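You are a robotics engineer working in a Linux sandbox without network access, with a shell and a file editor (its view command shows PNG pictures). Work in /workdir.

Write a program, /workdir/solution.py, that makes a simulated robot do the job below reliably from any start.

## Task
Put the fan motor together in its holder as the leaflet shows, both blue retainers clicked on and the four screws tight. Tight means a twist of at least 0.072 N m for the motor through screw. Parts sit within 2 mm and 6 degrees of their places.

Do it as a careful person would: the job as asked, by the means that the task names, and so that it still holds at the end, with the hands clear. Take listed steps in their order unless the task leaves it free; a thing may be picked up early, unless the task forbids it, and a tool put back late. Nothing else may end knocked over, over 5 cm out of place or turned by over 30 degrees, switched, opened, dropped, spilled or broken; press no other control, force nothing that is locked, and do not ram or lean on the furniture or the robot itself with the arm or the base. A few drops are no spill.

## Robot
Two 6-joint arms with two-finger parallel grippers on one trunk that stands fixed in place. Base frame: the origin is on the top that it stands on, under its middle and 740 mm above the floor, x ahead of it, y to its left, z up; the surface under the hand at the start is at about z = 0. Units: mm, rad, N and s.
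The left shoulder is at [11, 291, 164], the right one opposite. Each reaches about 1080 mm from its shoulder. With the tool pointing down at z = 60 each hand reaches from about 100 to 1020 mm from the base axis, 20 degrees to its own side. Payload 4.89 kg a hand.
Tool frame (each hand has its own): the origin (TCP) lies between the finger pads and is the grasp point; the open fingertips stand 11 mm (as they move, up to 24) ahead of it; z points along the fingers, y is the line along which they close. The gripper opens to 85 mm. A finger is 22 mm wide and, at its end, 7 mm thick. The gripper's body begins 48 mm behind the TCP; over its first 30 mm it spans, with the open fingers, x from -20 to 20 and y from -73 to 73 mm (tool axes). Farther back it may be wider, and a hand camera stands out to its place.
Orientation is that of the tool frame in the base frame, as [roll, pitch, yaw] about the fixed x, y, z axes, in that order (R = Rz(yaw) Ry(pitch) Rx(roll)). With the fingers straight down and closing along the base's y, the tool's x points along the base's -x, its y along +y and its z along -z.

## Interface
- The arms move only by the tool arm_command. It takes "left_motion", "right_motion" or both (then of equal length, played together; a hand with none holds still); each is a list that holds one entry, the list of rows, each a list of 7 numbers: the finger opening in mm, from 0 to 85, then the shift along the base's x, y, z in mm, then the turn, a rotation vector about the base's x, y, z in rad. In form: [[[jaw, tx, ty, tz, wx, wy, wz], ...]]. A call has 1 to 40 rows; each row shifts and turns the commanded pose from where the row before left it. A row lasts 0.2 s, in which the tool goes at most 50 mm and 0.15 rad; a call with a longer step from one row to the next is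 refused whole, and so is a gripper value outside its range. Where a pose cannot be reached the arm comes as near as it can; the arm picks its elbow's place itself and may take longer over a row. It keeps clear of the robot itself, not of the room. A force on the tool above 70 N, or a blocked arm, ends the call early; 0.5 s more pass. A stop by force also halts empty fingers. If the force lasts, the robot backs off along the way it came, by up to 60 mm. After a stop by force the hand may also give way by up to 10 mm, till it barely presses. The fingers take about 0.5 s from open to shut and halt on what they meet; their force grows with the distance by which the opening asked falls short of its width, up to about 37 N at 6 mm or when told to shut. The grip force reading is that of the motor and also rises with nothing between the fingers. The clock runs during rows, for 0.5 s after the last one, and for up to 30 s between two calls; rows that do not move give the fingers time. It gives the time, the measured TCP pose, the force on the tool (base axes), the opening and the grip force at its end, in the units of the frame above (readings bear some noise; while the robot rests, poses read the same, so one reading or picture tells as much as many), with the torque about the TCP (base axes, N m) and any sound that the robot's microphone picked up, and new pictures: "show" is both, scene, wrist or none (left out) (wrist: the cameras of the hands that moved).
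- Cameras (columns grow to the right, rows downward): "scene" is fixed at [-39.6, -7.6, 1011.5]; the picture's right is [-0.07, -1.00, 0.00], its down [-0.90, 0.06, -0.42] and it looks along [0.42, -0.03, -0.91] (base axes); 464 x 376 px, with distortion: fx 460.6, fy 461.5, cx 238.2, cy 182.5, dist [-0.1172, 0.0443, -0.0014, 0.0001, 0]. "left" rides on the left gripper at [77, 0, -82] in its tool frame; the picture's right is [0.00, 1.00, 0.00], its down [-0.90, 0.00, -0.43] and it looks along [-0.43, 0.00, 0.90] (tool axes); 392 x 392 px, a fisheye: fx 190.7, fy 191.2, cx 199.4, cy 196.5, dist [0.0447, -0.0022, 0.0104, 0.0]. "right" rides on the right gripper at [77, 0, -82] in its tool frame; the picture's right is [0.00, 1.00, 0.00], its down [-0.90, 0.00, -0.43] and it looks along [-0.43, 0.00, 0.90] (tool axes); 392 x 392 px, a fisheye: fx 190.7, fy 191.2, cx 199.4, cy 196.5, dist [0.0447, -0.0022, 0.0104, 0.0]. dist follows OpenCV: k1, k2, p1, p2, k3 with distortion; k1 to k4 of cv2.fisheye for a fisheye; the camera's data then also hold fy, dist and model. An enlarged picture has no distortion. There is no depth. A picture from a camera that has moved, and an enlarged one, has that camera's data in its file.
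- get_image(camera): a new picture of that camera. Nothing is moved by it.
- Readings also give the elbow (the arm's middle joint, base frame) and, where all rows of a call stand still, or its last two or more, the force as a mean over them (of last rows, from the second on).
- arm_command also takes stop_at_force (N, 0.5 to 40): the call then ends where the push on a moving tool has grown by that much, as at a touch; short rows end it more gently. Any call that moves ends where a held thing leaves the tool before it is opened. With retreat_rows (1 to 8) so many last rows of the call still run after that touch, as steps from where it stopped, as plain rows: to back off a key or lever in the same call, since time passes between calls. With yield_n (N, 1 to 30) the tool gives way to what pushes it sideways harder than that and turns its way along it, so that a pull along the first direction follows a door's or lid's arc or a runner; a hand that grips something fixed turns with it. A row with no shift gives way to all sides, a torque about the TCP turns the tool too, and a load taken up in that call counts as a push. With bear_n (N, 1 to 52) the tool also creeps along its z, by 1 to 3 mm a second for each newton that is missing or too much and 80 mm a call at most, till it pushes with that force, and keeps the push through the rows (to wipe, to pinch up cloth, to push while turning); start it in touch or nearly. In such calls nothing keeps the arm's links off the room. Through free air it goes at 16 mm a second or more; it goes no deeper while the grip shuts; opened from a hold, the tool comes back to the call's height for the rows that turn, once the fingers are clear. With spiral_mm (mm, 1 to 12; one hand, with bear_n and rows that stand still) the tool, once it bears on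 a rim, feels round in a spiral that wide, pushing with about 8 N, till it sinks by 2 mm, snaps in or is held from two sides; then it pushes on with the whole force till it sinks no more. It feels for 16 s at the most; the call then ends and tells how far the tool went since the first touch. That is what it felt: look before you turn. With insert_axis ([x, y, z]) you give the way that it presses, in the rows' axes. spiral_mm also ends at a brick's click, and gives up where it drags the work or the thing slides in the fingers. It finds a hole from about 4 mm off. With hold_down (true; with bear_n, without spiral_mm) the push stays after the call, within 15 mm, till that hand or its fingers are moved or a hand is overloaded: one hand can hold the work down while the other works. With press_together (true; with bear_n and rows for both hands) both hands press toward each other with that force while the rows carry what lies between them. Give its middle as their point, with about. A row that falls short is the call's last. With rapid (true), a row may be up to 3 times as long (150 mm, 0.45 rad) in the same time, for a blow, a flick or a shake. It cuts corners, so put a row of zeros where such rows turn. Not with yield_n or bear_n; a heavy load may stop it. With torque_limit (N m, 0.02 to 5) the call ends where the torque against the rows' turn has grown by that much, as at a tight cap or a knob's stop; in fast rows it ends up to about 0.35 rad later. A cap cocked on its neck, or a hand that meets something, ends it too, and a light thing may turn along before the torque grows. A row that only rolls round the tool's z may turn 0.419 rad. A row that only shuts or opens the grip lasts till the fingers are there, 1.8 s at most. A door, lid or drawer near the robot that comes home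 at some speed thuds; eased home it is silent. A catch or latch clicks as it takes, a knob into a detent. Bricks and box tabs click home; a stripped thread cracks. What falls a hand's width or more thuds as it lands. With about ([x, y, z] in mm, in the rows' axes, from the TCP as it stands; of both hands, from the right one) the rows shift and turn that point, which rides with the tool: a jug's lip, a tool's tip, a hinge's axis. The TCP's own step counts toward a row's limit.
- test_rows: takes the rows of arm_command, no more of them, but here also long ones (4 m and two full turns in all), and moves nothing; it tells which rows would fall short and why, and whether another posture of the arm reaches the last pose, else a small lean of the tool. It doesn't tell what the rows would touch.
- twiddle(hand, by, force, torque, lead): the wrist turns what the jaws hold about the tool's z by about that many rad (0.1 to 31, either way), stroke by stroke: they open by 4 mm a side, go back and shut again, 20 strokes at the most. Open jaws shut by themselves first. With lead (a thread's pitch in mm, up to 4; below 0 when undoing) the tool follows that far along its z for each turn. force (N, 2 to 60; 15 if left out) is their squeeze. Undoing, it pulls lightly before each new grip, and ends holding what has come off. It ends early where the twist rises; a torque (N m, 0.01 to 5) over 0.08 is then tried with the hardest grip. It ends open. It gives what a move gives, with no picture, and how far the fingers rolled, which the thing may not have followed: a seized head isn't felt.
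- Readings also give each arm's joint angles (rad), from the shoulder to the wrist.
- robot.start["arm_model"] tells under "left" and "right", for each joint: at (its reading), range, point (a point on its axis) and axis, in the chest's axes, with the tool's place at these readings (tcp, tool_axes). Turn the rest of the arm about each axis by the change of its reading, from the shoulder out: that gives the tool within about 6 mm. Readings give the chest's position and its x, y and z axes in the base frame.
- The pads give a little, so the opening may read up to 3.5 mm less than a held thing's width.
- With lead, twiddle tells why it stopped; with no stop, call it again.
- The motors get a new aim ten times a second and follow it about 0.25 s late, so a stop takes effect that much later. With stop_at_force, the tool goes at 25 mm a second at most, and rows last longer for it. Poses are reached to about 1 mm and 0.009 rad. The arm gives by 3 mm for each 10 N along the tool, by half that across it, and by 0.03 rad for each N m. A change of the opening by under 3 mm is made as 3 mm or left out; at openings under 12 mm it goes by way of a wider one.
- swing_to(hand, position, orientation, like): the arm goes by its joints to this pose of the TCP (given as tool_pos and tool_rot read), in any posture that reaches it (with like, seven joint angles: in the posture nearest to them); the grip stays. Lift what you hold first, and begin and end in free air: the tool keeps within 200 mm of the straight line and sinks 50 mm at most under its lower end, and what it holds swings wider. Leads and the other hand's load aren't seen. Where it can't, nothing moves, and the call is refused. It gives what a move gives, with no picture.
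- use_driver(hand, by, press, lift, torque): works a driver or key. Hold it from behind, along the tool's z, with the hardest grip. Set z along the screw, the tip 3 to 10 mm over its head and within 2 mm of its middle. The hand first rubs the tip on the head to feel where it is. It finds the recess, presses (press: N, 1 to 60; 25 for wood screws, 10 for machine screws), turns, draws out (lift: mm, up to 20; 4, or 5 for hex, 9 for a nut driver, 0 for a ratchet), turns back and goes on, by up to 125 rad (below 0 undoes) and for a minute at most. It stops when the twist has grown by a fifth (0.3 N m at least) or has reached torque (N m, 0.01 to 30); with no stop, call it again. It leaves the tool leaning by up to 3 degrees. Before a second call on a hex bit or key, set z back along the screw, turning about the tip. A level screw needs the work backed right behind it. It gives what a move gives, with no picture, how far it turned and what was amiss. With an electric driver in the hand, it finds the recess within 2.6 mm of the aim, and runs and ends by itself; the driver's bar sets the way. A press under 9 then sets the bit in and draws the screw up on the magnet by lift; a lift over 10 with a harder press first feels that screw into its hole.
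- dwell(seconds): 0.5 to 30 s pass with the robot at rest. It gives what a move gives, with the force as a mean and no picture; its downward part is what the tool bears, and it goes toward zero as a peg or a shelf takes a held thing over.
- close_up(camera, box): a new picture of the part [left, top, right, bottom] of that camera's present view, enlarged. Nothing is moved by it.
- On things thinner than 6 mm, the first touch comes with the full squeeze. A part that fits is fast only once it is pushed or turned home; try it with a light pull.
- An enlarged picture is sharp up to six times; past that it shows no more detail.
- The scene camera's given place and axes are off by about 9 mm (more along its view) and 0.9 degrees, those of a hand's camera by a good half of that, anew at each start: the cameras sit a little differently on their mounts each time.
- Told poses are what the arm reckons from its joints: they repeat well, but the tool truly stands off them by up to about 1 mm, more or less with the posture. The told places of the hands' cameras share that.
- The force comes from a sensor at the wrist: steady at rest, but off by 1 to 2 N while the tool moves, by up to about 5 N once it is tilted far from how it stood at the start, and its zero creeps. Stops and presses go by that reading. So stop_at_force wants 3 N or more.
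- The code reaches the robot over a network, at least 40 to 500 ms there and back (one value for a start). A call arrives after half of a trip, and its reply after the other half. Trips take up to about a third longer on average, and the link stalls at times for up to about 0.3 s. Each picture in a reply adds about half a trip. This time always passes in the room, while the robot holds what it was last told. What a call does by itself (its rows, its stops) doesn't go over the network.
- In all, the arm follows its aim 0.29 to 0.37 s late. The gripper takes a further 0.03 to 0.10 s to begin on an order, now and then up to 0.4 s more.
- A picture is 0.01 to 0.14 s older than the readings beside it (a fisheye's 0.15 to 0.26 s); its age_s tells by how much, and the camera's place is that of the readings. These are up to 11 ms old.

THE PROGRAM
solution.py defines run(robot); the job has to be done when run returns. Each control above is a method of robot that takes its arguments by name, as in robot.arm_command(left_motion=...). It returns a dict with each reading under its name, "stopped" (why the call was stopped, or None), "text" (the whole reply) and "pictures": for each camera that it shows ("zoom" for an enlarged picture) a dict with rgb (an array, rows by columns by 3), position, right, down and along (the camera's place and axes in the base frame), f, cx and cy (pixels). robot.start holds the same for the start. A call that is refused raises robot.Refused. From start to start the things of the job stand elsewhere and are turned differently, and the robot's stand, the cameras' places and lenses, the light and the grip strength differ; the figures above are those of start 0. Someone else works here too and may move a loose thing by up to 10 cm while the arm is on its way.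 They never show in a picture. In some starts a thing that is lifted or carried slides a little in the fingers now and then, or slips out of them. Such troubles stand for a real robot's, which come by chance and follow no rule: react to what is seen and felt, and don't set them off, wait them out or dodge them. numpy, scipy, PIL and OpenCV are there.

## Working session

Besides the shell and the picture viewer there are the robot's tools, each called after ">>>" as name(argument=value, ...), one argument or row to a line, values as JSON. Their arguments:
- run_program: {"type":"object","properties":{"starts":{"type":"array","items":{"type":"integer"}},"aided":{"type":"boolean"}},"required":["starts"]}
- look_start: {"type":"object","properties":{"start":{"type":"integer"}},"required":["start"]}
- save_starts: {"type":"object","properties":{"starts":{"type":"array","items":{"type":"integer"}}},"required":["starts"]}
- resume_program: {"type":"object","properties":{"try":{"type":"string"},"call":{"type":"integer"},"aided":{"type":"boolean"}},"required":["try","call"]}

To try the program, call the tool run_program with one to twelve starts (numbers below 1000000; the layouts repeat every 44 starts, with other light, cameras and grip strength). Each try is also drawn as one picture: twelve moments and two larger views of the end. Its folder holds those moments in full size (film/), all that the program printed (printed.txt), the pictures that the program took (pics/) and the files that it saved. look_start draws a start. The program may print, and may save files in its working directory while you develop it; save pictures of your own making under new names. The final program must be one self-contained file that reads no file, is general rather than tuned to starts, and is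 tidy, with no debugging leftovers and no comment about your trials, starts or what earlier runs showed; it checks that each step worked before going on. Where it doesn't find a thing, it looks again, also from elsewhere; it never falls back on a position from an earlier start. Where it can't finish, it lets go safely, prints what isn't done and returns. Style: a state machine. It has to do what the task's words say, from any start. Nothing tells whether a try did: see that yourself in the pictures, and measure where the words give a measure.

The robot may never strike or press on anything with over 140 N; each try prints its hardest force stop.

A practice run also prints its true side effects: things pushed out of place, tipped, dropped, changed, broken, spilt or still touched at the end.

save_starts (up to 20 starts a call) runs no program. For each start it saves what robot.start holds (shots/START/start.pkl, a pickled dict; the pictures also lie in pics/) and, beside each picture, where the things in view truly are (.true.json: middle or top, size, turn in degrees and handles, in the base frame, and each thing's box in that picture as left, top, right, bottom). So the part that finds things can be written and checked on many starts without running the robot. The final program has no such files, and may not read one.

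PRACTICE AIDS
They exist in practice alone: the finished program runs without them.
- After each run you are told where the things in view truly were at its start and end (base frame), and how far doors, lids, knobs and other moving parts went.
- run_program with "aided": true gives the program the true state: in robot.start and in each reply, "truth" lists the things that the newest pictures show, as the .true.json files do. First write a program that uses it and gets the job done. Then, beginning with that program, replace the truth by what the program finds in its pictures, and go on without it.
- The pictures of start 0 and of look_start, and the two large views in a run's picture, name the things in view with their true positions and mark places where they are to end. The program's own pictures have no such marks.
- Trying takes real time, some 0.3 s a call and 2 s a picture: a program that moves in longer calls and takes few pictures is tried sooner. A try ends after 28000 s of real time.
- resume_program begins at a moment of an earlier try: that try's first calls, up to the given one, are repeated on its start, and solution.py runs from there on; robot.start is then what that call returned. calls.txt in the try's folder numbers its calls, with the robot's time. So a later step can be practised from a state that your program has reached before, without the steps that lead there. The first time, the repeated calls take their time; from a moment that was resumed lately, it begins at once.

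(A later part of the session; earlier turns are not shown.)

```bash
cd /workdir && sed -n 1,300p src/e_bench.py
```

```text
# ---------------------------------------------------------------- the bench

LEANS = np.radians([0, 15, -15, 30, -30, 45, -45])
OFFSETS = (0, 4, -4, 7, -7, 8.3, -8.3)    # of a part from the middle of the pads
AROUND = [radius * np.array([np.cos(a), np.sin(a), 0])
          for radius, n in ((1.1, 6), (2.2, 10)) for a in np.arange(n) * 2 * PI / n]
# Rounds of looking at the table: the hand (1: left, -1: right), its x and y, and its yaw.
ROUNDS = [[(1, 400, 285, 0.0), (-1, 400, -285, 0.0), (-1, 400, 0, 0.0)],
          [(1, 350, 330, 0.6), (1, 350, 60, -0.6), (-1, 350, -330, -0.6), (-1, 350, -60, 0.6)],
          [(1, 440, 240, -1.6), (1, 300, 40, 1.6), (-1, 440, -240, 1.6), (-1, 300, -40, -1.6)],
          [(1, 400, 450, 0.3), (-1, 400, -450, -0.3)]]
TILES = grid([-250, -75, 100], [-95, 95])
CELLS = grid([-50, 50], [-50, 50])


@dataclass(eq=False)
class Grasp:
    """The tool's pose round a thing, and the pose that the thing then has in the tool's frame.
    From a grasp that isn't direct the thing can only be put aside."""
    cost: float
    tool: np.ndarray
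    held: np.ndarray
    direct: bool
    hand: Hand = None

    def __lt__(self, other):
        return self.cost < other.cost


def resting(kind, held):
    """The pose of the likeliest rest in which a thing that is held so can be set down, if any."""
    angle = np.arccos(np.clip(-held[2, 2], -1, 1))
    return next((posed(z * UP, 0, tilt) for tilt, z in kind.rests[:2] if abs(angle - tilt) < 1.1), None)


def ways_to_take(thing):
    """All grasps that suit the thing as it lies, whatever stands round it."""
    kind, grip, axis = thing.kind, thing.kind.grip, thing.pose[:3, 2]
    first = yaw_of(thing.pose) if thing.upright else np.arctan2(axis[1], axis[0])
    tip, closed = fingertip(grip.width), finger_balls(grip.width)
    rest = PI / 2 if tilt_of(thing.pose) > 2.2 else kind.rests[0][0]    # overturned, it goes by its rim
    costs = {rest + lean: 25 + 10 * abs(lean) for lean in LEANS if not thing.seated}
    costs.update({angle: 2 * n for n, angle in enumerate(grip.angles)})
    for angle, height, offset, lift in itertools.product(costs, grip.heights, OFFSETS, (0, 0.3, 0.6)):
        direct = angle in grip.angles
        depth = grip.depth + (0 if direct else grip.deeper)
        anchor, side = apply(thing.pose, height * UP), np.outer(np.linspace(grip.beyond, -depth, 20), UP)
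        floor = anchor[2] - depth if thing.upright else 0.7
        for yaw in first + np.arange(0, 2 * PI - 0.01, grip.yaw_step):
            ahead, left = np.array([[np.cos(yaw), np.sin(yaw), 0], [-np.sin(yaw), np.cos(yaw), 0]])
            lean = wrap(angle - np.arctan2(axis @ ahead, axis[2]))
            if abs(axis @ left) > 0.13 or abs(lean) > 1.1:
                continue
            tool = tool_pose(anchor, yaw, lean) @ posed([offset, 0, depth - tip])
            tool = shifted(tool, (max(floor - lowest(carried(closed, tool)), 0) + lift * depth) * UP)
            held = posed((anchor - tool[:3, 3]) @ tool[:3, :3] * [1, 0, 1], 0, angle - PI)
            x, _, z = apply(held, side).T
            inside = np.minimum(11 - np.abs(x), tip - z)    # how far the line of touch is within the pads
            bite, spin = np.mean(inside > -0.01), first - yaw if kind.period else 0
            aside, held = abs(held[0, 3]), held @ posed(-height * UP, spin)
            drop = -lowest(carried(closed, resting(kind, held) @ inverse(held))) if grip.deeper else 0
            if bite * (depth + grip.beyond) > 0.35 * grip.depth + grip.beyond and inside.max() > 2 and drop < 3.5:
                cost = (costs[angle] + 0.8 * aside + 12 * (1 - bite) + 2 * max(drop, 0)
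                        + 10 * max(3 - inside.max(), 0) + 8 * abs(wrap(spin, PI / 2))
                        + 1.5 * grip.heights.index(height) + 20 * abs(axis @ left))
                yield Grasp(cost, tool, held, direct)


def column(balls, pose):
    """What the balls sweep on their way down to pose."""
    return np.vstack([carried(balls, shifted(pose, z * UP)) for z in (0, 10, 25, 45, 70)])


def alike(pose, other, distance):
    return norm((pose - other)[:3, 3]) < distance and norm((pose - other)[:3, :3]) < 0.1


class Bench:
    """Both hands and all that is known of the table. While one hand works the other is parked."""

    def __init__(self, robot):
        self.hands = {1: Hand(robot, "left"), -1: Hand(robot, "right")}
        self.room = [Thing(POST, posed([-40, 0, 0]))]
        self.room += [Thing(ARM_BASE, posed(at(hand.base, 0))) for hand in self.hands.values()]
        self.things = []     # what stands or lies about
        self.stack = []      # what has been put in its place
        self.ghosts = []     # what wasn't there at a closer look
        self.refused = []    # grasps that could not be made
        self.tiles = {}      # the pictures of each round
        self.origin = None   # where the held thing was taken from

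    def known(self, kind):
        return [thing for thing in self.things if thing.kind is kind]

    @property
    def obstacles(self):
        return self.things + self.stack

    def ceiling(self, point):
        """The height of what stands near point."""
        plumb = np.linspace(at(point, 0), at(point, 200), 21)
        return max([thing.top for thing in self.obstacles
                    if thing.kind is not LEAFLET and thing.distance(plumb).min() < 45], default=0)

    # -- moving

    def leeway(self, hand, poses, balls):
        """How far the arm keeps from itself, the other arm and the room at the poses, and its links
        from the things. balls fill its gripper."""
        postures = [hand.posture(pose) for pose in poses]
        if None in postures:
            return -np.inf
        ends = [np.vstack([carried(balls, pose), p.lower[-2:]]) for pose, p in zip(poses, postures)]
        links = np.vstack([posture.lower for posture in postures])
        whole = np.vstack([links, *ends])
        return min(*(apart(end, posture.upper) for end, posture in zip(ends, postures)),
                   apart(whole, self.hands[-hand.outward].parked), gap(whole, self.room),
                   gap(links, self.obstacles) - 10)

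    def clear(self, hand, poses, leeway, margin):
        balls = hand.balls()
        swept = np.vstack([carried(balls, pose) for pose in poses])
        return gap(swept, self.obstacles) > margin and self.leeway(hand, poses, balls) >= leeway

    def routes(self, hand, goal):
        """Lists of corners that lead up, across and down to goal, clear of all that is known:
        straight, in a bow away from the robot, or by a place where the wrist has room to turn."""
        start, balls = hand.pose, hand.balls()
        if not self.clear(hand, [goal], 0, 0.5):
            return
        leeway = min(8, *(self.leeway(hand, [pose], balls) - 2 for pose in (start, goal)))
        leeway = max(leeway, -12)
        rises = [next((rise for rise in range(0, 400, 20)
                       if not self.clear(hand, [shifted(pose, (rise + 20) * UP)], leeway, 0)), 400)
                 for pose in (start, goal)]
        for bow in (0, 90, 180, None):
            for level in min(start[2, 3], goal[2, 3]) + 20 * np.arange(12) ** 1.3:
                up, over = (shifted(pose, np.clip(level - pose[2, 3], 0, rise) * UP)
                            for pose, rise in zip((start, goal), rises))
                a, b = hand.coordinates(up), hand.coordinates(over)
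                x, y, _, yaw, lean = (a + b) / 2
                vias = ([tool_pose([340, 100 * hand.outward, level], *v[3:]) for v in (a, b)] if bow is None
                        else [tool_pose([x + bow, y, level], yaw, lean)])
                path = hand.path([up, *vias, over], 20)[1:]
                if min(lowest(carried(balls, pose)) for pose in path) > 45 and self.clear(hand, path, leeway, 14):
                    yield [up, *vias, over, goal]
                    break

    def travel(self, hand, goal, depth=0.0):
        """Takes the hand to goal if it can get there and sink by depth; returns whether it did."""
        for corners in self.routes(hand, goal):
            if goal is not hand.park:
                self.park(self.hands[-hand.outward])
            objection = hand.objection(corners + [shifted(goal, -depth * UP)])
            if not objection:
                hand.move(*corners)
                return True
            if "no clear posture" in objection:
                break
        return False

    def park(self, hand):
        return alike(hand.pose, hand.park, 10) or self.travel(hand, hand.park)

    def effort(self, hand, tool, balls):
        """The hand's effort at the pose; it grows as the arm's leeway there and above shrinks."""
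        leeway = self.leeway(hand, [shifted(tool, z * UP) for z in (0, 40, 80)], balls)
        return hand.effort(tool) + max(30 - leeway, 0) / 3 if leeway > 2 else np.inf

    # -- finding things

    def missing(self, wanted):
        return [kind for kind in dict.fromkeys(wanted) if len(self.known(kind)) < wanted.count(kind)]

    def hidden(self, point, eye, margin=-0.5):
        return gap(balls_at(np.linspace(point, eye, 120), margin), self.obstacles + self.room) < 0

    def credible(self, thing, eye):
        """Whether the thing is no known ghost, and neither inside nor behind another thing.
        On the motor's axis parts do sit round one another."""
        threaded = self.stack and thing.bottom > 33 and norm((thing.middle - self.stack[0].middle)[:2]) < 8
        return (threaded or not self.hidden(thing.middle, eye)) and not any(
            ghost.kind is thing.kind and norm(ghost.middle - thing.middle) < 10 for ghost in self.ghosts)

    def add(self, thing):
        self.things.append(thing)
        if thing.kind is HOLDER:
            self.room[3:] = [Thing(WALL, thing.pose @ wall) for wall in WALLS]
        if thing.kind in SEATS:
            self.stock(thing)

    def stock(self, stand):
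        """Expects a thing in each of the stand's seats."""
        kind, seats = SEATS[stand.kind]
        self.things += [Thing(kind, stand.pose @ seat) for seat in seats]

    def seek(self, kind, point, half, floors):
        """Looks twice, from above all things, for one of the kind near point; None if there is none."""
        x, y = np.clip(point[:2], (280, -330), (450, 330))
        hand, pictures = self.hands[1 if y > 0 else -1], []
        hand.jaw = 0.0
        posts = [tool_pose([x + ahead, y + aside, 275], 0)
                 for ahead, aside in ((0, -50), (0, 50), (0, -130), (0, 130), (90, -50), (90, 50))]
        for post in sorted(posts, key=lambda post: self.hidden(point, (post @ hand.lens_pose)[:3, 3], 8)):
            if len(pictures) < 2 and self.travel(hand, post):
                pictures.append(hand.look(point, kind.span + half + 5))
        return next((thing for thing in locate(pictures, kind, point, half, floors) if thing.score > 0.45
                     and any(self.credible(thing, picture.eye) for picture in pictures)), None)

    def recognise(self, tiles, wanted):
        """Adds what the tiles (picture, centre) show of the wanted things, usual rests first.
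        What is doubtful gets a closer look."""
        for usual, kind in itertools.product((True, False), [HOLDER, *FIXTURES, *LOOSE]):
            rests, tries = kind.rests[:kind.usual] if usual else kind.rests[kind.usual:], 3
            if kind not in self.missing(wanted) or not rests:
                continue
            found = [(thing, picture) for picture, centre in tiles for cell in CELLS
                     for thing in spot(picture, kind, centre + cell, 50, rests, 1 + (kind.span < 25))]
            for thing, picture in sorted(found, key=lambda pair: -pair[0].score):
                if tries and thing.score > 0.35 and kind in self.missing(wanted) and self.credible(thing, picture.eye):
                    sure = kind is HOLDER or usual and thing.score > 0.65 and kind is not DRIVER_STAND
                    if seen := thing if sure else self.seek(kind, thing.middle, 15, [0]):
                        self.add(seen)
                    else:
                        self.ghosts.append(thing)
                        tries -= 1

    def search(self, wanted):
        """Looks over the table, from ever new places, till all wanted things are known."""
        for n, posts in enumerate(ROUNDS):
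            if not self.missing(wanted):
                return
            if n not in self.tiles:
                self.tiles[n] = []
                for side, x, y, yaw in posts:
                    hand = self.hands[side]
                    hand.jaw = 0.0
                    if self.travel(hand, tool_pose([x, y, 350], yaw)):
                        self.tiles[n] += [(hand.look(at(c, 0), 150), c) for c in TILES + (x, y)]
            for picture, _ in self.tiles[n]:
                picture.correct()
            self.recognise(self.tiles[n], wanted)
        self.ghosts = []

    def find_leaflet(self):
        """It stands up at the far side, where a camera or a wrist could meet it."""
        for hand, y in itertools.product(self.hands.values(), (0, 100)):
            hand.jaw = 0.0
            if not self.known(LEAFLET) and self.travel(hand, tool_pose([380, y * hand.outward, 400], 0)):
                picture = hand.look([520, 0, 40], 380)
                found = [thing for cell in grid(range(470, 721, 60), range(-240, 241, 60))
                         for thing in spot(picture, LEAFLET, cell, 30, LEAFLET.rests)]
                self.things += sorted((t for t in found if t.score > 0.4), key=lambda t: -t.score)[:1]

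    def calibrate(self, pictures, height):
        """Each hand adds three views of the holder to its pictures and fits its camera to them."""
        holder, poses = self.known(HOLDER)[0], []
        for hand in self.hands.values():
            hand.jaw, hand.shift = 85.0, np.zeros(3)
            above = at(holder.middle, height)
            heading = hand.posture(tool_pose(above, 0)).heading
            for roll in (-2 * PI / 3, 0, 2 * PI / 3):
                if self.travel(hand, tool_pose(above, heading + roll)):
                    pictures[hand].append(hand.look(holder.middle, 90))
            if len(pictures[hand]) < 3:
                raise Trouble(f"the {hand.side} hand can't look at the holder from all sides")
            poses.append(hand.calibrate(pictures[hand], holder.pose))
        holder.pose = poses[1]
        self.hands[1].shift = at((poses[1] - poses[0])[:2, 3], 0)

    def view(self, hand, thing, height):
        """Two pictures of the thing from different sides, with the hand at height."""
        pictures, (x, y, _, yaw, _) = [], hand.coordinates(hand.pose)
        shape = thing.kind.head or thing.kind.shape
        point = apply(thing.pose, shape.middle)
        for swing in (0, 1, -1, 2, 0.5, -0.5):
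            if len(pictures) < 2 and self.travel(hand, tool_pose(at(point, height), yaw + swing * PI / 2)):
                pictures.append(hand.look(point, np.linalg.norm(shape.edges[:, :3] - shape.middle, axis=1).max() + 9))
        if len(pictures) < 2:
            raise Trouble(f"the {thing.kind.name} can't be looked at from two sides")
        return pictures

    def examine(self, hand, thing, afresh):
        """Corrects the thing's pose by a close look; forgets the thing if it isn't there."""
        kind = thing.kind
        point = apply(thing.pose, kind.head.middle) if thing.seated else thing.middle
        pictures = [hand.look(point, (3 * kind.radius if thing.seated else kind.span) + 12)]
        best = measure(pictures, kind, thing.pose, 8, looseness(kind, thing.pose))
        if afresh and not thing.seated and (best.score < 0.7 or not thing.upright):
            back = shifted(hand.pose, -100 * at(hand.pose[:3, 2], 0))    # leaning fingers would hide it
            if any(self.travel(hand, shifted(back, side * back[:3, 1])) for side in (70, -70)):
                pictures.append(hand.look(point, kind.span + 12))
                found = locate(pictures, kind, point, 10, [max(thing.bottom, 0)])
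                best = found[0] if found and found[0].score > 0.4 else best
        if best.score < 0.4:
            self.things.remove(thing)
            self.ghosts.append(thing)
            raise Trouble(f"the {kind.name} is no longer where it was seen")
```

```bash
cd /workdir && sed -n 301,540p src/e_bench.py
```

```text
        thing.pose = best.pose

    # -- taking and leaving things

    def grasps(self, thing):
        """The grasps that keep clear of the other things, cheapest first."""
        grip = thing.kind.grip
        near = [other for other in self.obstacles if other is not thing and other.distance(thing.middle) < 350]
        opened = gripper_balls(grip.width + grip.spare)
        balls = np.vstack([opened, finger_balls(grip.width)])
        heap = sorted(ways_to_take(thing))
        while heap:
            grasp = heapq.heappop(heap)
            if grasp.hand:
                if not any(other.hand is grasp.hand and alike(other.tool, grasp.tool, 12) for other in self.refused):
                    yield grasp
                continue
            swept = column(opened, grasp.tool)
            if gap(swept, [thing]) < 0.5 or lowest(swept) < -3:
                continue
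            room = min(gap(column(balls, grasp.tool), near), 12)
            for hand in self.hands.values():
                effort = self.effort(hand, grasp.tool, balls) if room > 0.5 else np.inf
                if effort < np.inf:
                    cost = grasp.cost + effort + 30 / (1 + room) - 30 / 13
                    heapq.heappush(heap, replace(grasp, cost=cost, hand=hand))

    def choose(self, kind):
        """The thing of the kind that is easiest to take, else a part that lies next to one, else None."""
        wanted = self.known(kind)
        neighbours = [thing for thing in self.things
                      if thing.kind in LOOSE and thing.kind is not kind and not thing.seated
                      and any(thing.distance(other.middle) < kind.span + 40 for other in wanted)]
        for things in (wanted, neighbours):
            costs = [next((grasp.cost for grasp in self.grasps(thing)), np.inf) for thing in things]
            if min(costs, default=np.inf) < np.inf:
                return things[np.argmin(costs)]
        self.refused = []
        return None

    def approach(self, thing):
        """Brings a hand above the best grasp that it can reach, and returns that."""
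        grip = thing.kind.grip
        for grasp in self.grasps(thing):
            height = max(thing.top + 25, 60) - lowest(carried(finger_balls(grip.width), grasp.tool))
            grasp.hand.jaw = min(grip.width + grip.spare, 85)
            self.refused.append(grasp)
            if self.travel(grasp.hand, shifted(grasp.tool, height * UP), height):
                return self.refused.pop()
        raise Trouble(f"neither hand can get at the {thing.kind.name}")

    def aim_at(self, thing):
        """Approaches and examines the thing till the hand stands right above its grasp."""
        grasp = self.approach(thing)
        for afresh in (True, False, False):
            before = grasp
            self.examine(grasp.hand, thing, afresh)
            grasp = self.approach(thing)
            if grasp.hand is before.hand and alike(grasp.tool, before.tool, 5):
                break
        return grasp

    def take(self, thing, grasp):
        hand, kind, grip = grasp.hand, thing.kind, thing.kind.grip
        hover, goal = hand.pose[2, 3], grasp.tool[:3, 3]
        above = goal + (grip.depth + 6) * UP
        self.refused.append(grasp)
        if hand.feel(above - hand.pose[:3, 3], 5, 5):
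            raise Trouble(f"the fingers met something above the {kind.name}")
        hand.settle(above, tolerance=0.7)
        low = lowest(carried(finger_balls(grip.width), grasp.tool)) < 1.5    # then they feel for the table
        hand.feel(goal - 2.5 * low * UP - hand.pose[:3, 3], 4, 0.8 if low else 1.5)
        if hand.pose[2, 3] > goal[2] + 2:
            raise Trouble(f"the fingers met something at the {kind.name}")
        self.refused = []
        hand.grip(grip.squeeze if grasp.direct else 0.94 * grip.squeeze)
        if not hand.spans(kind):
            raise Trouble(f"the fingers did not close on the {kind.name}")
        miss = (goal - hand.pose[:3, 3]) @ grasp.tool[:3, :3]
        hand.load = Thing(kind, shifted(grasp.held, miss * [1, 0, 1]))
        self.tiles, self.origin = {}, grasp.tool @ grasp.held
        try:
            hand.slide((hover - hand.pose[2, 3]) * UP, 10)
            hand.check_load()
        finally:
            if hand.load:
                self.things.remove(thing)

    def draw_near(self, hand, tool):
        """Carries the load low over the table to just short of that pose, so that it can't fall far."""
        way = at((hand.pose - tool)[:2, 3], 0)
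        near = shifted(tool, 140 * unit(way))
        sink = lowest(carried(hand.balls(), near)) - max(hand.bottom, 55)
        near = shifted(near, -sink * UP)
        if norm(way) > 170 and sink > 30 and self.clear(hand, hand.path([near, shifted(near, sink * UP)], 20), 8, 14):
            self.travel(hand, near)

    def bring(self, hand, poses, height, exactly=True):
        """Brings the held thing to height above that of the poses which suits the arm best."""
        def tool_for(pose):
            return shifted(pose, (height - pose[2, 3]) * UP) @ inverse(hand.load.pose)

        efforts = [self.effort(hand, pose @ inverse(hand.load.pose), hand.balls()) for pose in poses]
        for pose in (poses[n] for n in np.argsort(efforts) if efforts[n] < np.inf):
            self.draw_near(hand, tool_for(pose))
            if self.travel(hand, tool_for(pose), height - pose[2, 3]):
                if exactly:
                    hand.check_load()
                    hand.move(tool_for(pose))
                return pose
        raise Trouble(f"the {hand.load.kind.name} can't be brought to its place")

    def lower(self, hand, entry, home):
        """Feels the held thing's foot down from entry to home, trying round about where it sticks."""
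        foot, height = hand.load.pose[:3, 3], entry[2] + 2.5
        slack = 5 if hand.load.kind.height > 100 else 1.8
        hand.settle(at(entry, hand.foot[2]), foot, 1.0)
        if hand.feel(at(entry, height + 2) - hand.foot, 5, 4):
            height = hand.foot[2] + 2.5
        offset, centre, deepest, around = np.zeros(3), np.zeros(3), np.inf, iter(())
        while offset is not None:
            share = np.clip((entry[2] - height) / (entry[2] - home[2]), 0, 1)
            hand.settle(at(entry + share * (home - entry), height) + centre + offset, foot)
            hand.feel(home + centre + offset - 1.5 * UP - hand.foot, 5, 1.3)
            if hand.foot[2] < home[2] + slack:
                return
            if hand.foot[2] < deepest - 2:
                centre, deepest, around = centre + offset, hand.foot[2], iter(AROUND)
            height, offset = hand.foot[2] + 2.5, next(around, None)
            hand.slide(2.5 * UP)
        raise Trouble(f"the {hand.load.kind.name} does not go into its place")

    def let_go(self, hand):
        """Opens the fingers and lifts them clear."""
        thing = Thing(hand.load.kind, hand.pose @ hand.load.pose)
        hand.load = None
        hand.grip(thing.kind.grip.width + thing.kind.grip.spare)
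        hand.slide((max(self.ceiling(thing.middle), thing.top, 40) + 20 - hand.tips) * UP)

    def set_down(self, hand):
        """Lowers the held thing till it rests on whatever is under it, and lets go."""
        if not hand.feel(min(15 - hand.bottom, 0) * UP, 5, 4):
            hand.feel(-(hand.tips + 4) * UP, 4, 1.5)
        self.let_go(hand)

    def withdraw(self, hand):
        """Lifts the hand clear of what stands round it; unless it has a load, it first opens."""
        rise = max(self.ceiling(hand.foot if hand.load else hand.pose[:3, 3]), 40) + 20 - hand.bottom
        if rise > 0:
            if not hand.load:
                hand.grip(hand.opening + 8)
            hand.slide(rise * UP)

    def free_places(self, hand, rest):
        """Poses with room round them in which the held thing can be left, each with the grasp
        that takes it again."""
        kind = hand.load.kind
        spots = grid(range(160, 461, 20), range(-260, 261, 20), [0])
        spots = spots[[min(norm((spot - h.base)[:2]) for h in self.hands.values()) > 290 for spot in spots]]
        lying = [posed(0.0, yaw) @ rest for yaw in np.arange(8) * PI / 4]
        poses = [shifted(pose, at(spot - Thing(kind, pose).middle, 0)) for spot in spots for pose in lying]
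        axes = np.array([apply(pose, np.linspace([0, 0, 0], kind.height * UP, 7)) for pose in poses])
        rooms = np.min([thing.distance(axes).min(1) for thing in self.obstacles], 0) - kind.radius
        costs = np.linalg.norm(axes[:, 3] - hand.foot, axis=1) / 50 - np.minimum(rooms, 50)
        usual = tilt_of(rest) < kind.rests[0][0] + 0.1
        opened = gripper_balls(kind.grip.width + kind.grip.spare)
        for pose in (poses[n] for n in np.argsort(costs)[:150] if rooms[n] > 10):
            tool = pose @ inverse(hand.load.pose)
            if gap(column(opened, tool), self.obstacles) > 8 and self.effort(hand, tool, hand.balls()) < 10:
                grasp = next(self.grasps(Thing(kind, pose)), None)
                if grasp and (grasp.direct or not usual):
                    yield grasp, pose

    def put_aside(self, hand):
        """Lays the held thing on a free spot; one that is held on end goes back into its hole."""
        kind = hand.load.kind
        rest = resting(kind, hand.load.pose)
        if rest is None:
            poses, height = [self.origin], self.ceiling(self.origin[:3, 3]) + 15
        else:
            places = sorted(itertools.islice(self.free_places(hand, rest), 12), key=lambda pair: pair[0])
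            poses, height = [pose for _, pose in places[:5]], rest[2, 3] + 55
        pose = self.bring(hand, poses, height, exactly=False)
        self.set_down(hand)
        self.things.append(Thing(kind, pose))

    def empty(self, hand):
        """Shuts the fingers; whatever has stuck between them is left on a free spot."""
        hand.grip(0)
        if hand.opening > 2.5:
            unknown = replace(STATOR, name="stuck thing", grip=Grip(hand.opening, (31,), 14, spare=40))
            hand.load = Thing(unknown, posed([0, 0, 65], 0, PI))
            self.put_aside(hand)
            self.things.pop()

    def pushes(self, thing):
        """Poses of the shut fingers behind a thing, each with a shift after which it can be taken."""
        balls, body = gripper_balls(0), apply(thing.pose, thing.kind.points)
        flat = thing.pose if thing.upright or thing.kind.head else posed(at(thing.middle, 0))
        for length, heading in itertools.product((30, 60, 100), np.arange(16) * PI / 8):
            ahead, left = turn(heading * UP).T[:2]
            track = balls_at(np.vstack([body + way * ahead for way in range(20, length + 21, 10)]), 0)
            ends = (Thing(thing.kind, shifted(flat, (length + more) * ahead)) for more in (-6, 10))
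            if gap(track, self.obstacles + self.room) < 3 or not all(any(self.grasps(end)) for end in ends):
                continue
            back = ((thing.middle - body) @ ahead).max() + 12
            for height, aside, lean, spin in itertools.product(
                    (max(thing.bottom, 0) + 1.5, thing.top - 4), (0, 5, -5), LEANS, np.arange(4) * PI / 2):
                fingers = carried(finger_balls(0), tool_pose(0.0, heading + spin, lean))
                tips = fingers[fingers[:, 2] < lowest(fingers) + 3, :3].mean(0)
                place = at(thing.middle - back * ahead + aside * left - tips, height - lowest(fingers))
                tool = tool_pose(place, heading + spin, lean)
                free = next((way for way in range(0, int(back), 2)
                             if gap(carried(balls, shifted(tool, way * ahead)), [thing]) < 0), 0)
                shift = (free + length) * ahead
                swept = np.vstack([column(balls, shifted(tool, k * shift)) for k in np.linspace(0, 1, 6)])
                if (free and lowest(swept) > 0 and gap(column(balls, tool), [thing]) > 1
                        and gap(swept, self.obstacles) > 1):
                    yield tool, shift

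    def nudge(self, thing):
        """Pushes a thing that no hand can take out into the open, and looks where it then lies."""
        rise, balls = max(thing.top + 25, 60), gripper_balls(0)
        self.things.remove(thing)
        for tool, shift in self.pushes(thing):
            for hand in self.hands.values():
                hand.jaw = 0.0
                if (max(self.effort(hand, pose, balls) for pose in (tool, shifted(tool, shift))) < np.inf
                        and self.travel(hand, shifted(tool, rise * UP), rise)):
                    if not hand.feel(-rise * UP, 5, 3):
                        hand.feel(shift, 8, 3)
                    hand.slide(rise * UP)
                    seen = self.seek(thing.kind, thing.middle + shift, 35, [0])
                    self.things += [seen] if seen else []
                    return
        raise Trouble(f"neither hand can get at the {thing.kind.name}")
```

```bash
cd /workdir && cat src/f_job.py; cat dev/inject.py; cat dev/restore.py; cat dev/lab.py; cat dev/tail.py
```

```text
# ---------------------------------------------------------------- the job

@dataclass
class Step:
    """A part, the thing on whose axis it goes, the height of its foot when home and where it first
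    meets the others, how far it is left to slide down by itself, and the hole that it goes into."""
    kind: Kind
    on: Kind
    foot: float
    entry: float
    slide: float = 0.0
    hole: tuple = (0.0, 0.0)


STEPS = [
    Step(REAR_SHIELD, HOLDER, 30, 35),
    Step(BUSH, REAR_SHIELD, 40, 45),
    Step(FELT, REAR_SHIELD, 40, 52),
    Step(RETAINER, REAR_SHIELD, 46, 49),
    Step(WASHER, REAR_SHIELD, 54.5, 57),
    Step(STATOR, REAR_SHIELD, 49, 60),
    Step(ROTOR, REAR_SHIELD, 8, 58),
    Step(SLEEVE, REAR_SHIELD, 81, 164, slide=10),
    Step(WASHER, REAR_SHIELD, 91, 164, slide=4),
    Step(FRONT_SHIELD, STATOR, 76, 144),
    *(Step(SCREW, FRONT_SHIELD, 57, 100.3, hole=hole) for hole in HOLES),
    Step(DRIVER, DRIVER_STAND, 6, 70),
    Step(BUSH, FRONT_SHIELD, 106, 164),
    Step(FELT, FRONT_SHIELD, 106, 118),
    Step(RETAINER, FRONT_SHIELD, 112, 157),
]
SHAFT_ENTRY = 140    # a part that meets the others higher than this goes over the shaft
TIGHT_HEAD = 104     # the height of a screw's head when it is driven home
SCREW_DROP = 12      # leaning fingers can't take a screw all the way down
TORQUE = 0.1
PRESSES = {FELT: (17.5, 6), RETAINER: (12, 50)}    # the fingers' opening and their force
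PATIENCE = 12        # setbacks borne within one step

State = Enum("State", "SURVEY FIND PICK NUDGE PUT_ASIDE TIGHTEN PLACE PRESS CONFIRM RECOVER FINISH")


class Job:
    """The state machine: each state is a method that does its work and returns the next state."""

    def __init__(self, robot):
        self.robot, self.bench = robot, Bench(robot)
        self.hand = self.bench.hands[-1]    # the one that worked last
        self.done, self.setbacks, self.surveyed = 0, 0, False
        self.offered = False    # whether the present part has been brought to its place
        self.retry = False      # whether the held part gets another try before it is put aside
        self.unpressed = None   # the ring that lies on its seat and waits to be pressed home
        self.pressed = False
        self.shaft_top, self.tight = None, []

    def run(self):
        state = State.SURVEY
        while state:
            self.setbacks += state in (State.NUDGE, State.PUT_ASIDE, State.RECOVER)
            if self.setbacks > PATIENCE:
                state = State.FINISH
            try:
                state = getattr(self, state.name.lower())()
            except (Trouble, self.robot.Refused) as trouble:
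                print(f"{state.name.lower()}: {trouble}")
                state = None if state is State.FINISH else State.RECOVER

    @property
    def step(self):
        return STEPS[self.done]

    @property
    def wanted(self):
        return FIXTURES + [step.kind for step in STEPS[self.done:]]

    @property
    def use(self):
        """The state that follows once the present step's thing is in the hand."""
        return State.TIGHTEN if self.step.kind is DRIVER else State.PLACE

    def fitted(self, kind):
        return [thing for thing in self.bench.obstacles if thing.kind is kind][-1]

    @property
    def home(self):
        """The pose in which the present step's part is to end."""
        base = self.fitted(self.step.on).pose
        return posed(at(apply(base, [*self.step.hole, 0]), self.step.foot), yaw_of(base))

    def sight(self, kind, pose):
        """The part near pose in the stack, measured from two sides."""
        height = max(self.bench.ceiling(pose[:3, 3]), Thing(kind, pose).top) + 45
        pictures = self.bench.view(self.hand, Thing(kind, pose), height)
        return measure(pictures, kind, pose, 1.5 + 0.03 * kind.height,
                       (1.5, 1.5, 2, 0.02, 0.02, 0.03 * bool(kind.period)))

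    def sits(self, thing, score=0.48):
        """Whether the thing was seen that well, and in the present step's place. The shaft has
        some play, and what is yet to be pressed or screwed down may stand higher."""
        if not thing or thing.score < score or tilt_of(thing.pose) > 0.09:
            return False
        kind, miss = thing.kind, thing.middle - Thing(thing.kind, self.home).middle
        aside = 2 + 0.03 * kind.height + (self.step.entry > SHAFT_ENTRY)
        higher = 4 if kind is SCREW or kind in PRESSES and not self.pressed else 2
        return norm(miss[:2]) < aside and -2 < miss[2] < higher

    def survey(self):
        bench = self.bench
        bench.search([HOLDER])
        if not bench.known(HOLDER):
            raise Trouble("the holder is nowhere to be seen")
        pictures = {hand: [] for hand in bench.hands.values()}
        bench.calibrate(pictures, 240)
        bench.find_leaflet()
        bench.search(self.wanted)
        for kind in bench.missing([LEAFLET, *SEATS]):
            raise Trouble(f"the {kind.name} is nowhere to be seen")
        bench.calibrate(pictures, 115)
        self.surveyed = True
        return State.FIND

    def find(self):
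        if self.done == len(STEPS):
            return State.FINISH
        kind = self.step.kind
        if kind in self.bench.missing(self.wanted):
            self.bench.search(self.wanted)
        if not self.bench.known(kind):
            for stand in (stand for stand, (held, _) in SEATS.items() if held is kind):
                self.bench.stock(self.fitted(stand))
            raise Trouble(f"no {kind.name} is to be seen")
        if self.step.entry > SHAFT_ENTRY:
            rotor = self.sight(ROTOR, posed(at(self.home[:3, 3], 8)))
            top = apply(rotor.pose, [0, 0, ROTOR.height])
            self.shaft_top = top if rotor.score > 0.45 else self.home[:3, 3]
        return State.PICK

    def pick(self):
        bench = self.bench
        thing = bench.choose(self.step.kind)
        if not thing:
            return State.NUDGE
        grasp = bench.aim_at(thing)
        self.hand, self.retry = grasp.hand, grasp.direct and thing.kind is self.step.kind
        bench.take(thing, grasp)
        return self.use if self.retry else State.PUT_ASIDE

    def nudge(self):
        thing = self.bench.known(self.step.kind)[-1]
        if thing.seated:
            raise Trouble(f"neither hand can get at the {thing.kind.name}")
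        self.bench.nudge(thing)
        return State.FIND

    def put_aside(self):
        self.bench.put_aside(self.hand)
        return State.PICK

    def tighten(self):
        bench, hand = self.bench, self.hand
        screws = [thing for thing in bench.stack if thing.kind is SCREW and thing not in self.tight]
        if not screws:
            return State.PLACE
        head, height = apply(screws[0].pose, [0, 0, SCREW.height]), bench.ceiling(screws[0].middle) + 15
        bench.bring(hand, [posed(head, hand.coordinates(hand.pose)[3])], height)
        tip = hand.load.pose[:3, 3]
        if hand.feel(head + 9 * UP - hand.foot, 5, 5):
            raise Trouble("the driver met something above the screw")
        hand.settle(head + 6 * UP, tip)
        stopped = hand.note(self.robot.use_driver(hand=hand.side, by=100, press=10, lift=4, torque=TORQUE))
        depth = hand.foot[2]
        hand.slide((height - depth) * UP, 10)
        if "twist" not in stopped or depth > TIGHT_HEAD + 2:
            raise Trouble(f"the screw did not come tight: {stopped}")
        self.tight.append(screws[0])
        self.retry = True
        return State.TIGHTEN

    def place(self):
        bench, hand, step, home = self.bench, self.hand, self.step, self.home
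        slanted = tilt_of(hand.load.pose) < PI - 0.3
        if slanted:
            yaws = np.arange(16) * PI / 8
        elif step.kind is SCREW:
            yaws = np.arctan2(step.hole[1], step.hole[0]) + PI + np.array([0, 0.3, -0.3])
        else:
            yaws = [-PI / 2] if step.kind is DRIVER else np.arange(4) * PI / 2
        end = home[:3, 3] + (SCREW_DROP if slanted and step.kind is SCREW else step.slide) * UP
        poses = [posed(end, yaw_of(home) + yaw) for yaw in yaws]
        if slanted:
            opened = gripper_balls(step.kind.grip.width + step.kind.grip.spare)
            poses = [pose for pose in poses
                     if gap(column(opened, pose @ inverse(hand.load.pose)), bench.stack) > 0.5]
        self.offered = True
        bench.bring(hand, poses, bench.ceiling(end) + 15)
        bench.lower(hand, at(self.shaft_top if step.entry > SHAFT_ENTRY else end, step.entry), end)
        bench.let_go(hand)
        return State.CONFIRM

    def press(self):
        """Presses on the ring with the fingers a little apart, the shaft between them."""
        hand, kind, top = self.hand, self.step.kind, at(self.home[:3, 3], self.unpressed.top)
        opening, force = PRESSES[kind]
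        hand.heard = ""
        hand.grip(opening)
        tips = [0, 0, fingertip(hand.opening)]
        hand.settle(at(top, hand.tips), tips)
        if hand.feel(top + 4 * UP - apply(hand.pose, tips), 5, 4):
            raise Trouble(f"the fingers met something above the {kind.name}")
        hand.settle(top + 2 * UP, tips)
        free, way = hand.push, 0
        try:
            while "snap" not in hand.heard and hand.push < free + force and way < 30:
                hand.slide(-2 * UP)
                way += 2
        finally:
            borne = hand.push > free + force and (kind is FELT or hand.tips < self.step.foot + kind.height - 0.5)
            self.pressed = "snap" in hand.heard or borne
        hand.jaw = opening + 4.0
        hand.slide(way * UP, 5)
        self.bench.withdraw(hand)
        if not self.pressed:
            raise Trouble(f"the {kind.name} did not go home")
        return State.CONFIRM

    def confirm(self):
        """Looks for the part in its place, else round the holder, else all over the table.
        A faint sight of it in its place counts only if it is nowhere else."""
        bench, kind = self.bench, self.step.kind
        thing = sighted = self.sight(kind, self.home @ posed(0.0, -PI / 2 * (kind is DRIVER)))
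        if not self.sits(thing):
            holder = self.fitted(HOLDER).middle
            floors = np.arange(0, bench.ceiling(holder), 20)
            thing = bench.seek(kind, at(holder, floors[-1] / 2), 55, floors)
        if not thing and self.sits(sighted, 0.38):
            bench.search(self.wanted)
            thing = sighted if kind in bench.missing(self.wanted) else None
        if not self.sits(thing, 0.38):
            bench.things += [thing] if thing else []
            self.offered = self.pressed = False
            raise Trouble(f"the {kind.name} does not sit in its place")
        if kind in PRESSES and not self.pressed:
            self.unpressed = thing
            return State.PRESS
        bench.stack.append(thing)
        self.done, self.setbacks, self.offered, self.pressed = self.done + 1, 0, False, False
        return State.FIND

    def recover(self):
        """Gets the hand clear and takes the step up again from as far as it has come."""
        self.bench.tiles = {}
        self.bench.withdraw(self.hand)
        if not self.surveyed:
            return State.SURVEY
        if not self.hand.load:
            self.bench.empty(self.hand)
            return State.CONFIRM if self.offered else State.FIND
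        if self.retry:
            self.retry = False
            return self.use
        self.offered = False
        return State.PUT_ASIDE

    def finish(self):
        for step in STEPS[self.done:]:
            print(f"not done: {step.kind.name}")
        self.bench.withdraw(self.hand)
        if self.hand.load:
            self.bench.put_aside(self.hand)
        for hand in self.bench.hands.values():
            self.bench.park(hand)


def run(robot):
    Job(robot).run()


# ======================================================== development only: let things fall on purpose
_ODDS = {k: 0.2 for k in LOOSE}; _ODDS[SCREW] = 0.3
_PLAN = {}; _LEFT = [None]; _RNG = [None]
_play = Hand.play
def _faulty(hand, rows, **options):
    job = _JOB[0]
    if _RNG[0] is None: _RNG[0] = np.random.default_rng(int(np.asarray(job.robot.start['pictures']['scene']['rgb'], float).sum()) % 100000)
    if hand.load and job.done < len(STEPS) and hand.load.kind is job.step.kind and job.done not in _PLAN:
        r = _RNG[0]
        _PLAN[job.done] = r.random() < _ODDS.get(hand.load.kind, 0)
        _LEFT[0] = (int(r.integers(2, 6)) if r.random() < 0.3 else int(r.integers(6, 42))) if _PLAN[job.done] else None
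    if not hand.load or options: _LEFT[0] = None
    if _LEFT[0] is None: return _play(hand, rows, **options)
    if _LEFT[0] >= len(rows):
        _LEFT[0] -= len(rows)
        return _play(hand, rows, **options)
    k, _LEFT[0], load = _LEFT[0], None, hand.load
    wide = min(load.kind.grip.width + 7, 85.0)
    log('INJECT drop of', load.kind.name, 'at row', k)
    hand.load = None
    _play(hand, rows[:k] + [[wide, *r[1:]] for r in (rows[k:] + hand.still(3))[:3]] + [[wide, 0, 0, 0, 0, 0, 0]] + hand.still(2))
    log('INJECT dropped near', (hand.pose @ load.pose)[:3, 3])
    raise Trouble(f"the {load.kind.name} slipped out of the {hand.side} hand (injected)")
Hand.play = _faulty
exec(open('/workdir/dev/plan.py').read().split('def trial')[0])
def restore(d,n):
    f=Fake(0);job=Job(f);b=job.bench;s=state(d,n)
    for t in s['things']:
        if t.kind is HOLDER: b.add(t)
        else: b.things.append(t)
    b.stack=s['stack'];job.done=s['done']
    for h in b.hands.values(): h.play(h.rows([h.park],28))
    return f,job,b
import glob,pickle,sys,time,os,json
for f in sorted(glob.glob('/workdir/src/[a-z]_*.py')):
    exec(compile(open(f).read(),f,'exec'))
np.set_printoptions(precision=2,suppress=True,linewidth=200)
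KINDS={k.name:k for k in [HOLDER,LEAFLET,DRIVER,*FIXTURES,*LOOSE]}
NAME={'rear end shield':REAR_SHIELD,'wound stator':STATOR,'front end shield':FRONT_SHIELD,'motor rotor':ROTOR,'black spacer sleeve':SLEEVE,'oil felt ring':FELT,'bronze bush':BUSH,'red thrust washer':WASHER,'blue bearing retainer':RETAINER,'motor through screw':SCREW}
class FakeHand:
    def __init__(s,**k): s.__dict__.update(k)
_M={}
def meta(d):
    if d not in _M: _M[d]=pickle.load(open(f'/workdir/runs/{d}/meta.pkl','rb'))
    return _M[d]
def pic(d,m,final=True):
    """m: meta entry or call number"""
    M=meta(d)
    if not isinstance(m,dict): m=[q for q in M if q['n']==m][0]
    fs=sorted(glob.glob(f'/workdir/runs/{d}/pics/*_zoom.json'),key=lambda f:int(os.path.basename(f).split('_')[0]))
    b=fs[len(fs)-len(M)+[q['n'] for q in M].index(m['n'])][:-5]
    data=json.load(open(b+'.json'));data['rgb']=cv2.imread(b+'.png')[...,::-1]
    c=[q for q in M if q['side']==m['side']][-1] if final else m
    p=Picture(data,FakeHand(told=m['told'],opening=m['opening'],mount=c['mount'],bias=c['bias'],shift=c['shift']));p.m=m
    return p
def state(d,n):
    fs=sorted((int(f.split('_')[-1][:-4]),f) for f in glob.glob(f'/workdir/runs/{d}/state_*.pkl'))
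    s=pickle.load(open([f for k,f in fs if k<=n][-1],'rb'))
    for k in ('things','stack'): s[k]=[Thing(KINDS[a],b) for a,b in s[k] if a in KINDS]
    return s
def draw(v,shape=None,pose=None,k=2,im=None,col=(0,255,0)):
    if im is None: im=cv2.resize(np.uint8(v.rgb),None,fx=k,fy=k,interpolation=cv2.INTER_CUBIC)
    if shape is not None:
        P=apply(pose,shape.outline(pose,v.eye)[:,:3]);ok=v.shows(P)
        for u,o in zip(v.project(P),ok):
            if abs(u).max()<1e4: cv2.circle(im,(int(round((u[0]+.5)*k-.5)),int(round((u[1]+.5)*k-.5))),1 if k>1 else 0,col if o else (255,0,255),-1)
    return im
def sheet(ims,cols,out='/workdir/t.png'):
    h=max(i.shape[0] for i in ims);w=max(i.shape[1] for i in ims);rows=(len(ims)+cols-1)//cols
    o=np.zeros((h*rows,w*cols,3),np.uint8)
    for k,i in enumerate(ims): o[k//cols*h:k//cols*h+i.shape[0],k%cols*w:k%cols*w+i.shape[1]]=i
    cv2.imwrite(out,o[...,::-1])
def show(t):
    p=t.pose;a=p[:3,2];return '%s foot %s mid %s yaw %.1f tilt %.1f az %.0f sc %.2f'%(t.kind.name,p[:3,3],t.middle,np.degrees(yaw_of(p)),np.degrees(tilt_of(p)),np.degrees(np.arctan2(a[1],a[0])),t.score)


# ======================================================== development only
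import pickle as _pickle, time as _time, traceback as _tb, sys as _sys
np.set_printoptions(precision=2, suppress=True, linewidth=220)
_LOG = open('log.txt', 'w'); _META = []; _N = [0]; _JOB = [None]; _TRUTH = {}; _CLOCK = [0.0]
_NAME = {'rear end shield': REAR_SHIELD, 'wound stator': STATOR, 'front end shield': FRONT_SHIELD, 'motor rotor': ROTOR, 'black spacer sleeve': SLEEVE,
         'oil felt ring': FELT, 'bronze bush': BUSH, 'red thrust washer': WASHER, 'blue bearing retainer': RETAINER, 'motor through screw': SCREW}
def log(*a): print('%4d %6.1f' % (_N[0], _CLOCK[0]), *a, file=_LOG, flush=True)
def _show(t):
    p = t.pose
    return '%s foot %s mid %s yaw %.1f tilt %.1f sc %.2f' % (t.kind.name, p[:3, 3], t.middle, np.degrees(yaw_of(p)), np.degrees(tilt_of(p)), t.score)
def _true(kind, point):
    c = [t for t in _TRUTH.get('now', []) if _NAME.get(t['name']) is kind or (kind is DRIVER and 'driver' in t['name'])]
    if not c: return ''
    t = min(c, key=lambda t: norm(np.subtract(t['centre'], point)))
    return '| TRUE %s yaw %s tilt %s z %s d=%s' % (t['centre'], t.get('yaw'), t.get('tilt'), t.get('foot_top_z'), np.subtract(point, t['centre']))
def _rot(e): return Rotation.from_euler('xyz', e).as_matrix()
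class _Robot:
    def __init__(s, r): s._r = r; s.start = r.start; s.Refused = r.Refused
    def __getattr__(s, name):
        f = getattr(s._r, name)
        def call(**k):
            _N[0] += 1
            try: r = f(**k)
            except s.Refused as e:
                log('  REFUSED', name, e); raise
            _CLOCK[0] = r.get('clock', _CLOCK[0])
            if name == 'close_up': _TRUTH['now'] = r.get('truth', [])
            elif name == 'test_rows':
                if 'short' in r['text']: log('  test', r['text'][:5], r['text'].split('(')[1][:150])
            else:
                side = k.get('hand') or ('left' if 'left_motion' in k else 'right')
                why = (r['stopped'] or '').replace('the force on the tool changed by as much as was asked', 'TOUCH').split('; the commanded')[0].split('): ', 1)[-1]
                log('   .', name[:3], side[0], len(k.get(side + '_motion', [[]])[0]), {a: b for a, b in k.items() if 'motion' not in a} or '', np.array(r[side + '_tool_pos']), np.degrees(yaw_and_lean(_rot(r[side + '_tool_rot']))).round(), 'F', np.array(r[side + '_ft_force']),
                    'w', r[side + '_gripper_width'], 'g', r[side + '_grip_force'], why, r.get('heard') or '', r.get('turned') or '')
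                if name == 'use_driver': log('   text', [l for l in r['text'].split('\n') if not any(q in l for q in ('tool_', '_force', 'torque:', 'gripper_w', 'joint', 'elbow', 'chest', 'clock'))])
            return r
        return call
def _wrap(owner, name, after=None, before=None):
    f = getattr(owner, name)
    def g(*a, **k):
        if before: before(*a, **k)
        try: r = f(*a, **k)
        except Trouble as e:
            if after and name in ('check_load',): after(None, *a, **k)
            raise
        if after: after(r, *a, **k)
        return r
    setattr(owner, name, g)
def _look(p, h, point, radius):
    _META.append(dict(n=_N[0], side=h.side, told=h.told, opening=h.opening, mount=h.mount, bias=h.bias, shift=h.shift, point=np.array(point), radius=radius, who=_sys._getframe(2).f_code.co_name,
                      load=h.load and (h.load.kind.name, h.load.pose), truth=_TRUTH['now'], step=_JOB[0].done))
    _pickle.dump(_META, open('meta.pkl', 'wb'))
_wrap(Hand, 'look', _look)
_wrap(Hand, 'calibrate', lambda r, h, *a: log('calibrated', h.side, h.mount[:3, 3], Rotation.from_matrix(h.mount[:3, :3]).as_rotvec() * 1000, 'bias', h.bias, 'holder', r[:2, 3], np.degrees(yaw_of(r))))
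_follow = follow
def follow(p, held):
    t = _follow(p, held)
    if t.score < 0.5: log('  follow', '%.2f' % t.score, (inverse(p.tool) @ t.pose)[:3, 3])
    return t
def _load(r, h):
    if not h.load: return log('load gone')
    t = Thing(h.load.kind, h.pose @ h.load.pose, h.load.score)
    log('load', h.side, 'in tool', h.load.pose[:3, 3], _show(t), _true(t.kind, t.middle))
_wrap(Hand, 'check_load', _load, lambda h: log('  nominal', h.load.pose[:3, 3]))
_wrap(Bench, 'add', lambda r, b, t: log('found', _show(t)))
_wrap(Bench, 'seek', lambda r, b, k, p, *a: log('seek', k.name, p, '->', r and _show(r), _true(k, p if r is None else r.middle)))
_wrap(Bench, 'find_leaflet', lambda r, b: log('leaflet', [_show(t) for t in b.known(LEAFLET)]))
_wrap(Bench, 'examine', lambda r, b, h, t, a: log('examined', _show(t), _true(t.kind, t.middle)))
_wrap(Bench, 'approach', lambda r, b, t: log('grasp', r.hand.side, r.tool[:3, 3], np.degrees(yaw_and_lean(r.tool)), 'held', r.held[:3, 3], '' if r.direct else 'INDIRECT'))
_wrap(Bench, 'lower', lambda r, b, h, e, home: log('lowered foot', h.foot, 'home', home))
_wrap(Job, 'sight', lambda r, j, k, p: log('sighted', _show(r), 'miss', r.middle - Thing(k, p).middle, _true(k, r.middle)))
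_locate = locate
def locate(pictures, kind, *a):
    r = _locate(pictures, kind, *a)
    log('  locate', kind.name, ['%.2f t%.0f a%.0f %s' % (t.score, np.degrees(tilt_of(t.pose)), np.degrees(np.arctan2(t.pose[1, 2], t.pose[0, 2])), t.middle.round()) for t in r[:3]])
    return r
_measure = measure
def measure(pictures, kind, *a):
    t = _measure(pictures, kind, *a)
    log('  measure', kind.name, '%.2f' % t.score, 'tint', pictures[0].tint(kind.shape, t.pose))
    return t
for _s in State:
    def _b(j, _s=_s):
        log('== STATE', _s.name, j.done, STEPS[j.done].kind.name if j.done < len(STEPS) else '', 'cpu %.0f' % _time.process_time())
        _pickle.dump(dict(state=_s.name, done=j.done, hand=j.hand.outward, things=[(t.kind.name, t.pose) for t in j.bench.things], stack=[(t.kind.name, t.pose) for t in j.bench.stack]), open('state_%d.pkl' % _N[0], 'wb'))
    _wrap(Job, _s.name.lower(), None, _b)
_print = print
def print(*a, **k):
    _print(*a, **k)
    if 'file' not in k: log('PRINT', *a)
def run(robot):
    job = _JOB[0] = Job(_Robot(robot))
    try: job.run()
    except Exception:
        log(_tb.format_exc()); raise
    log('END done', job.done, 'cpu %.0f' % _time.process_time())
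```

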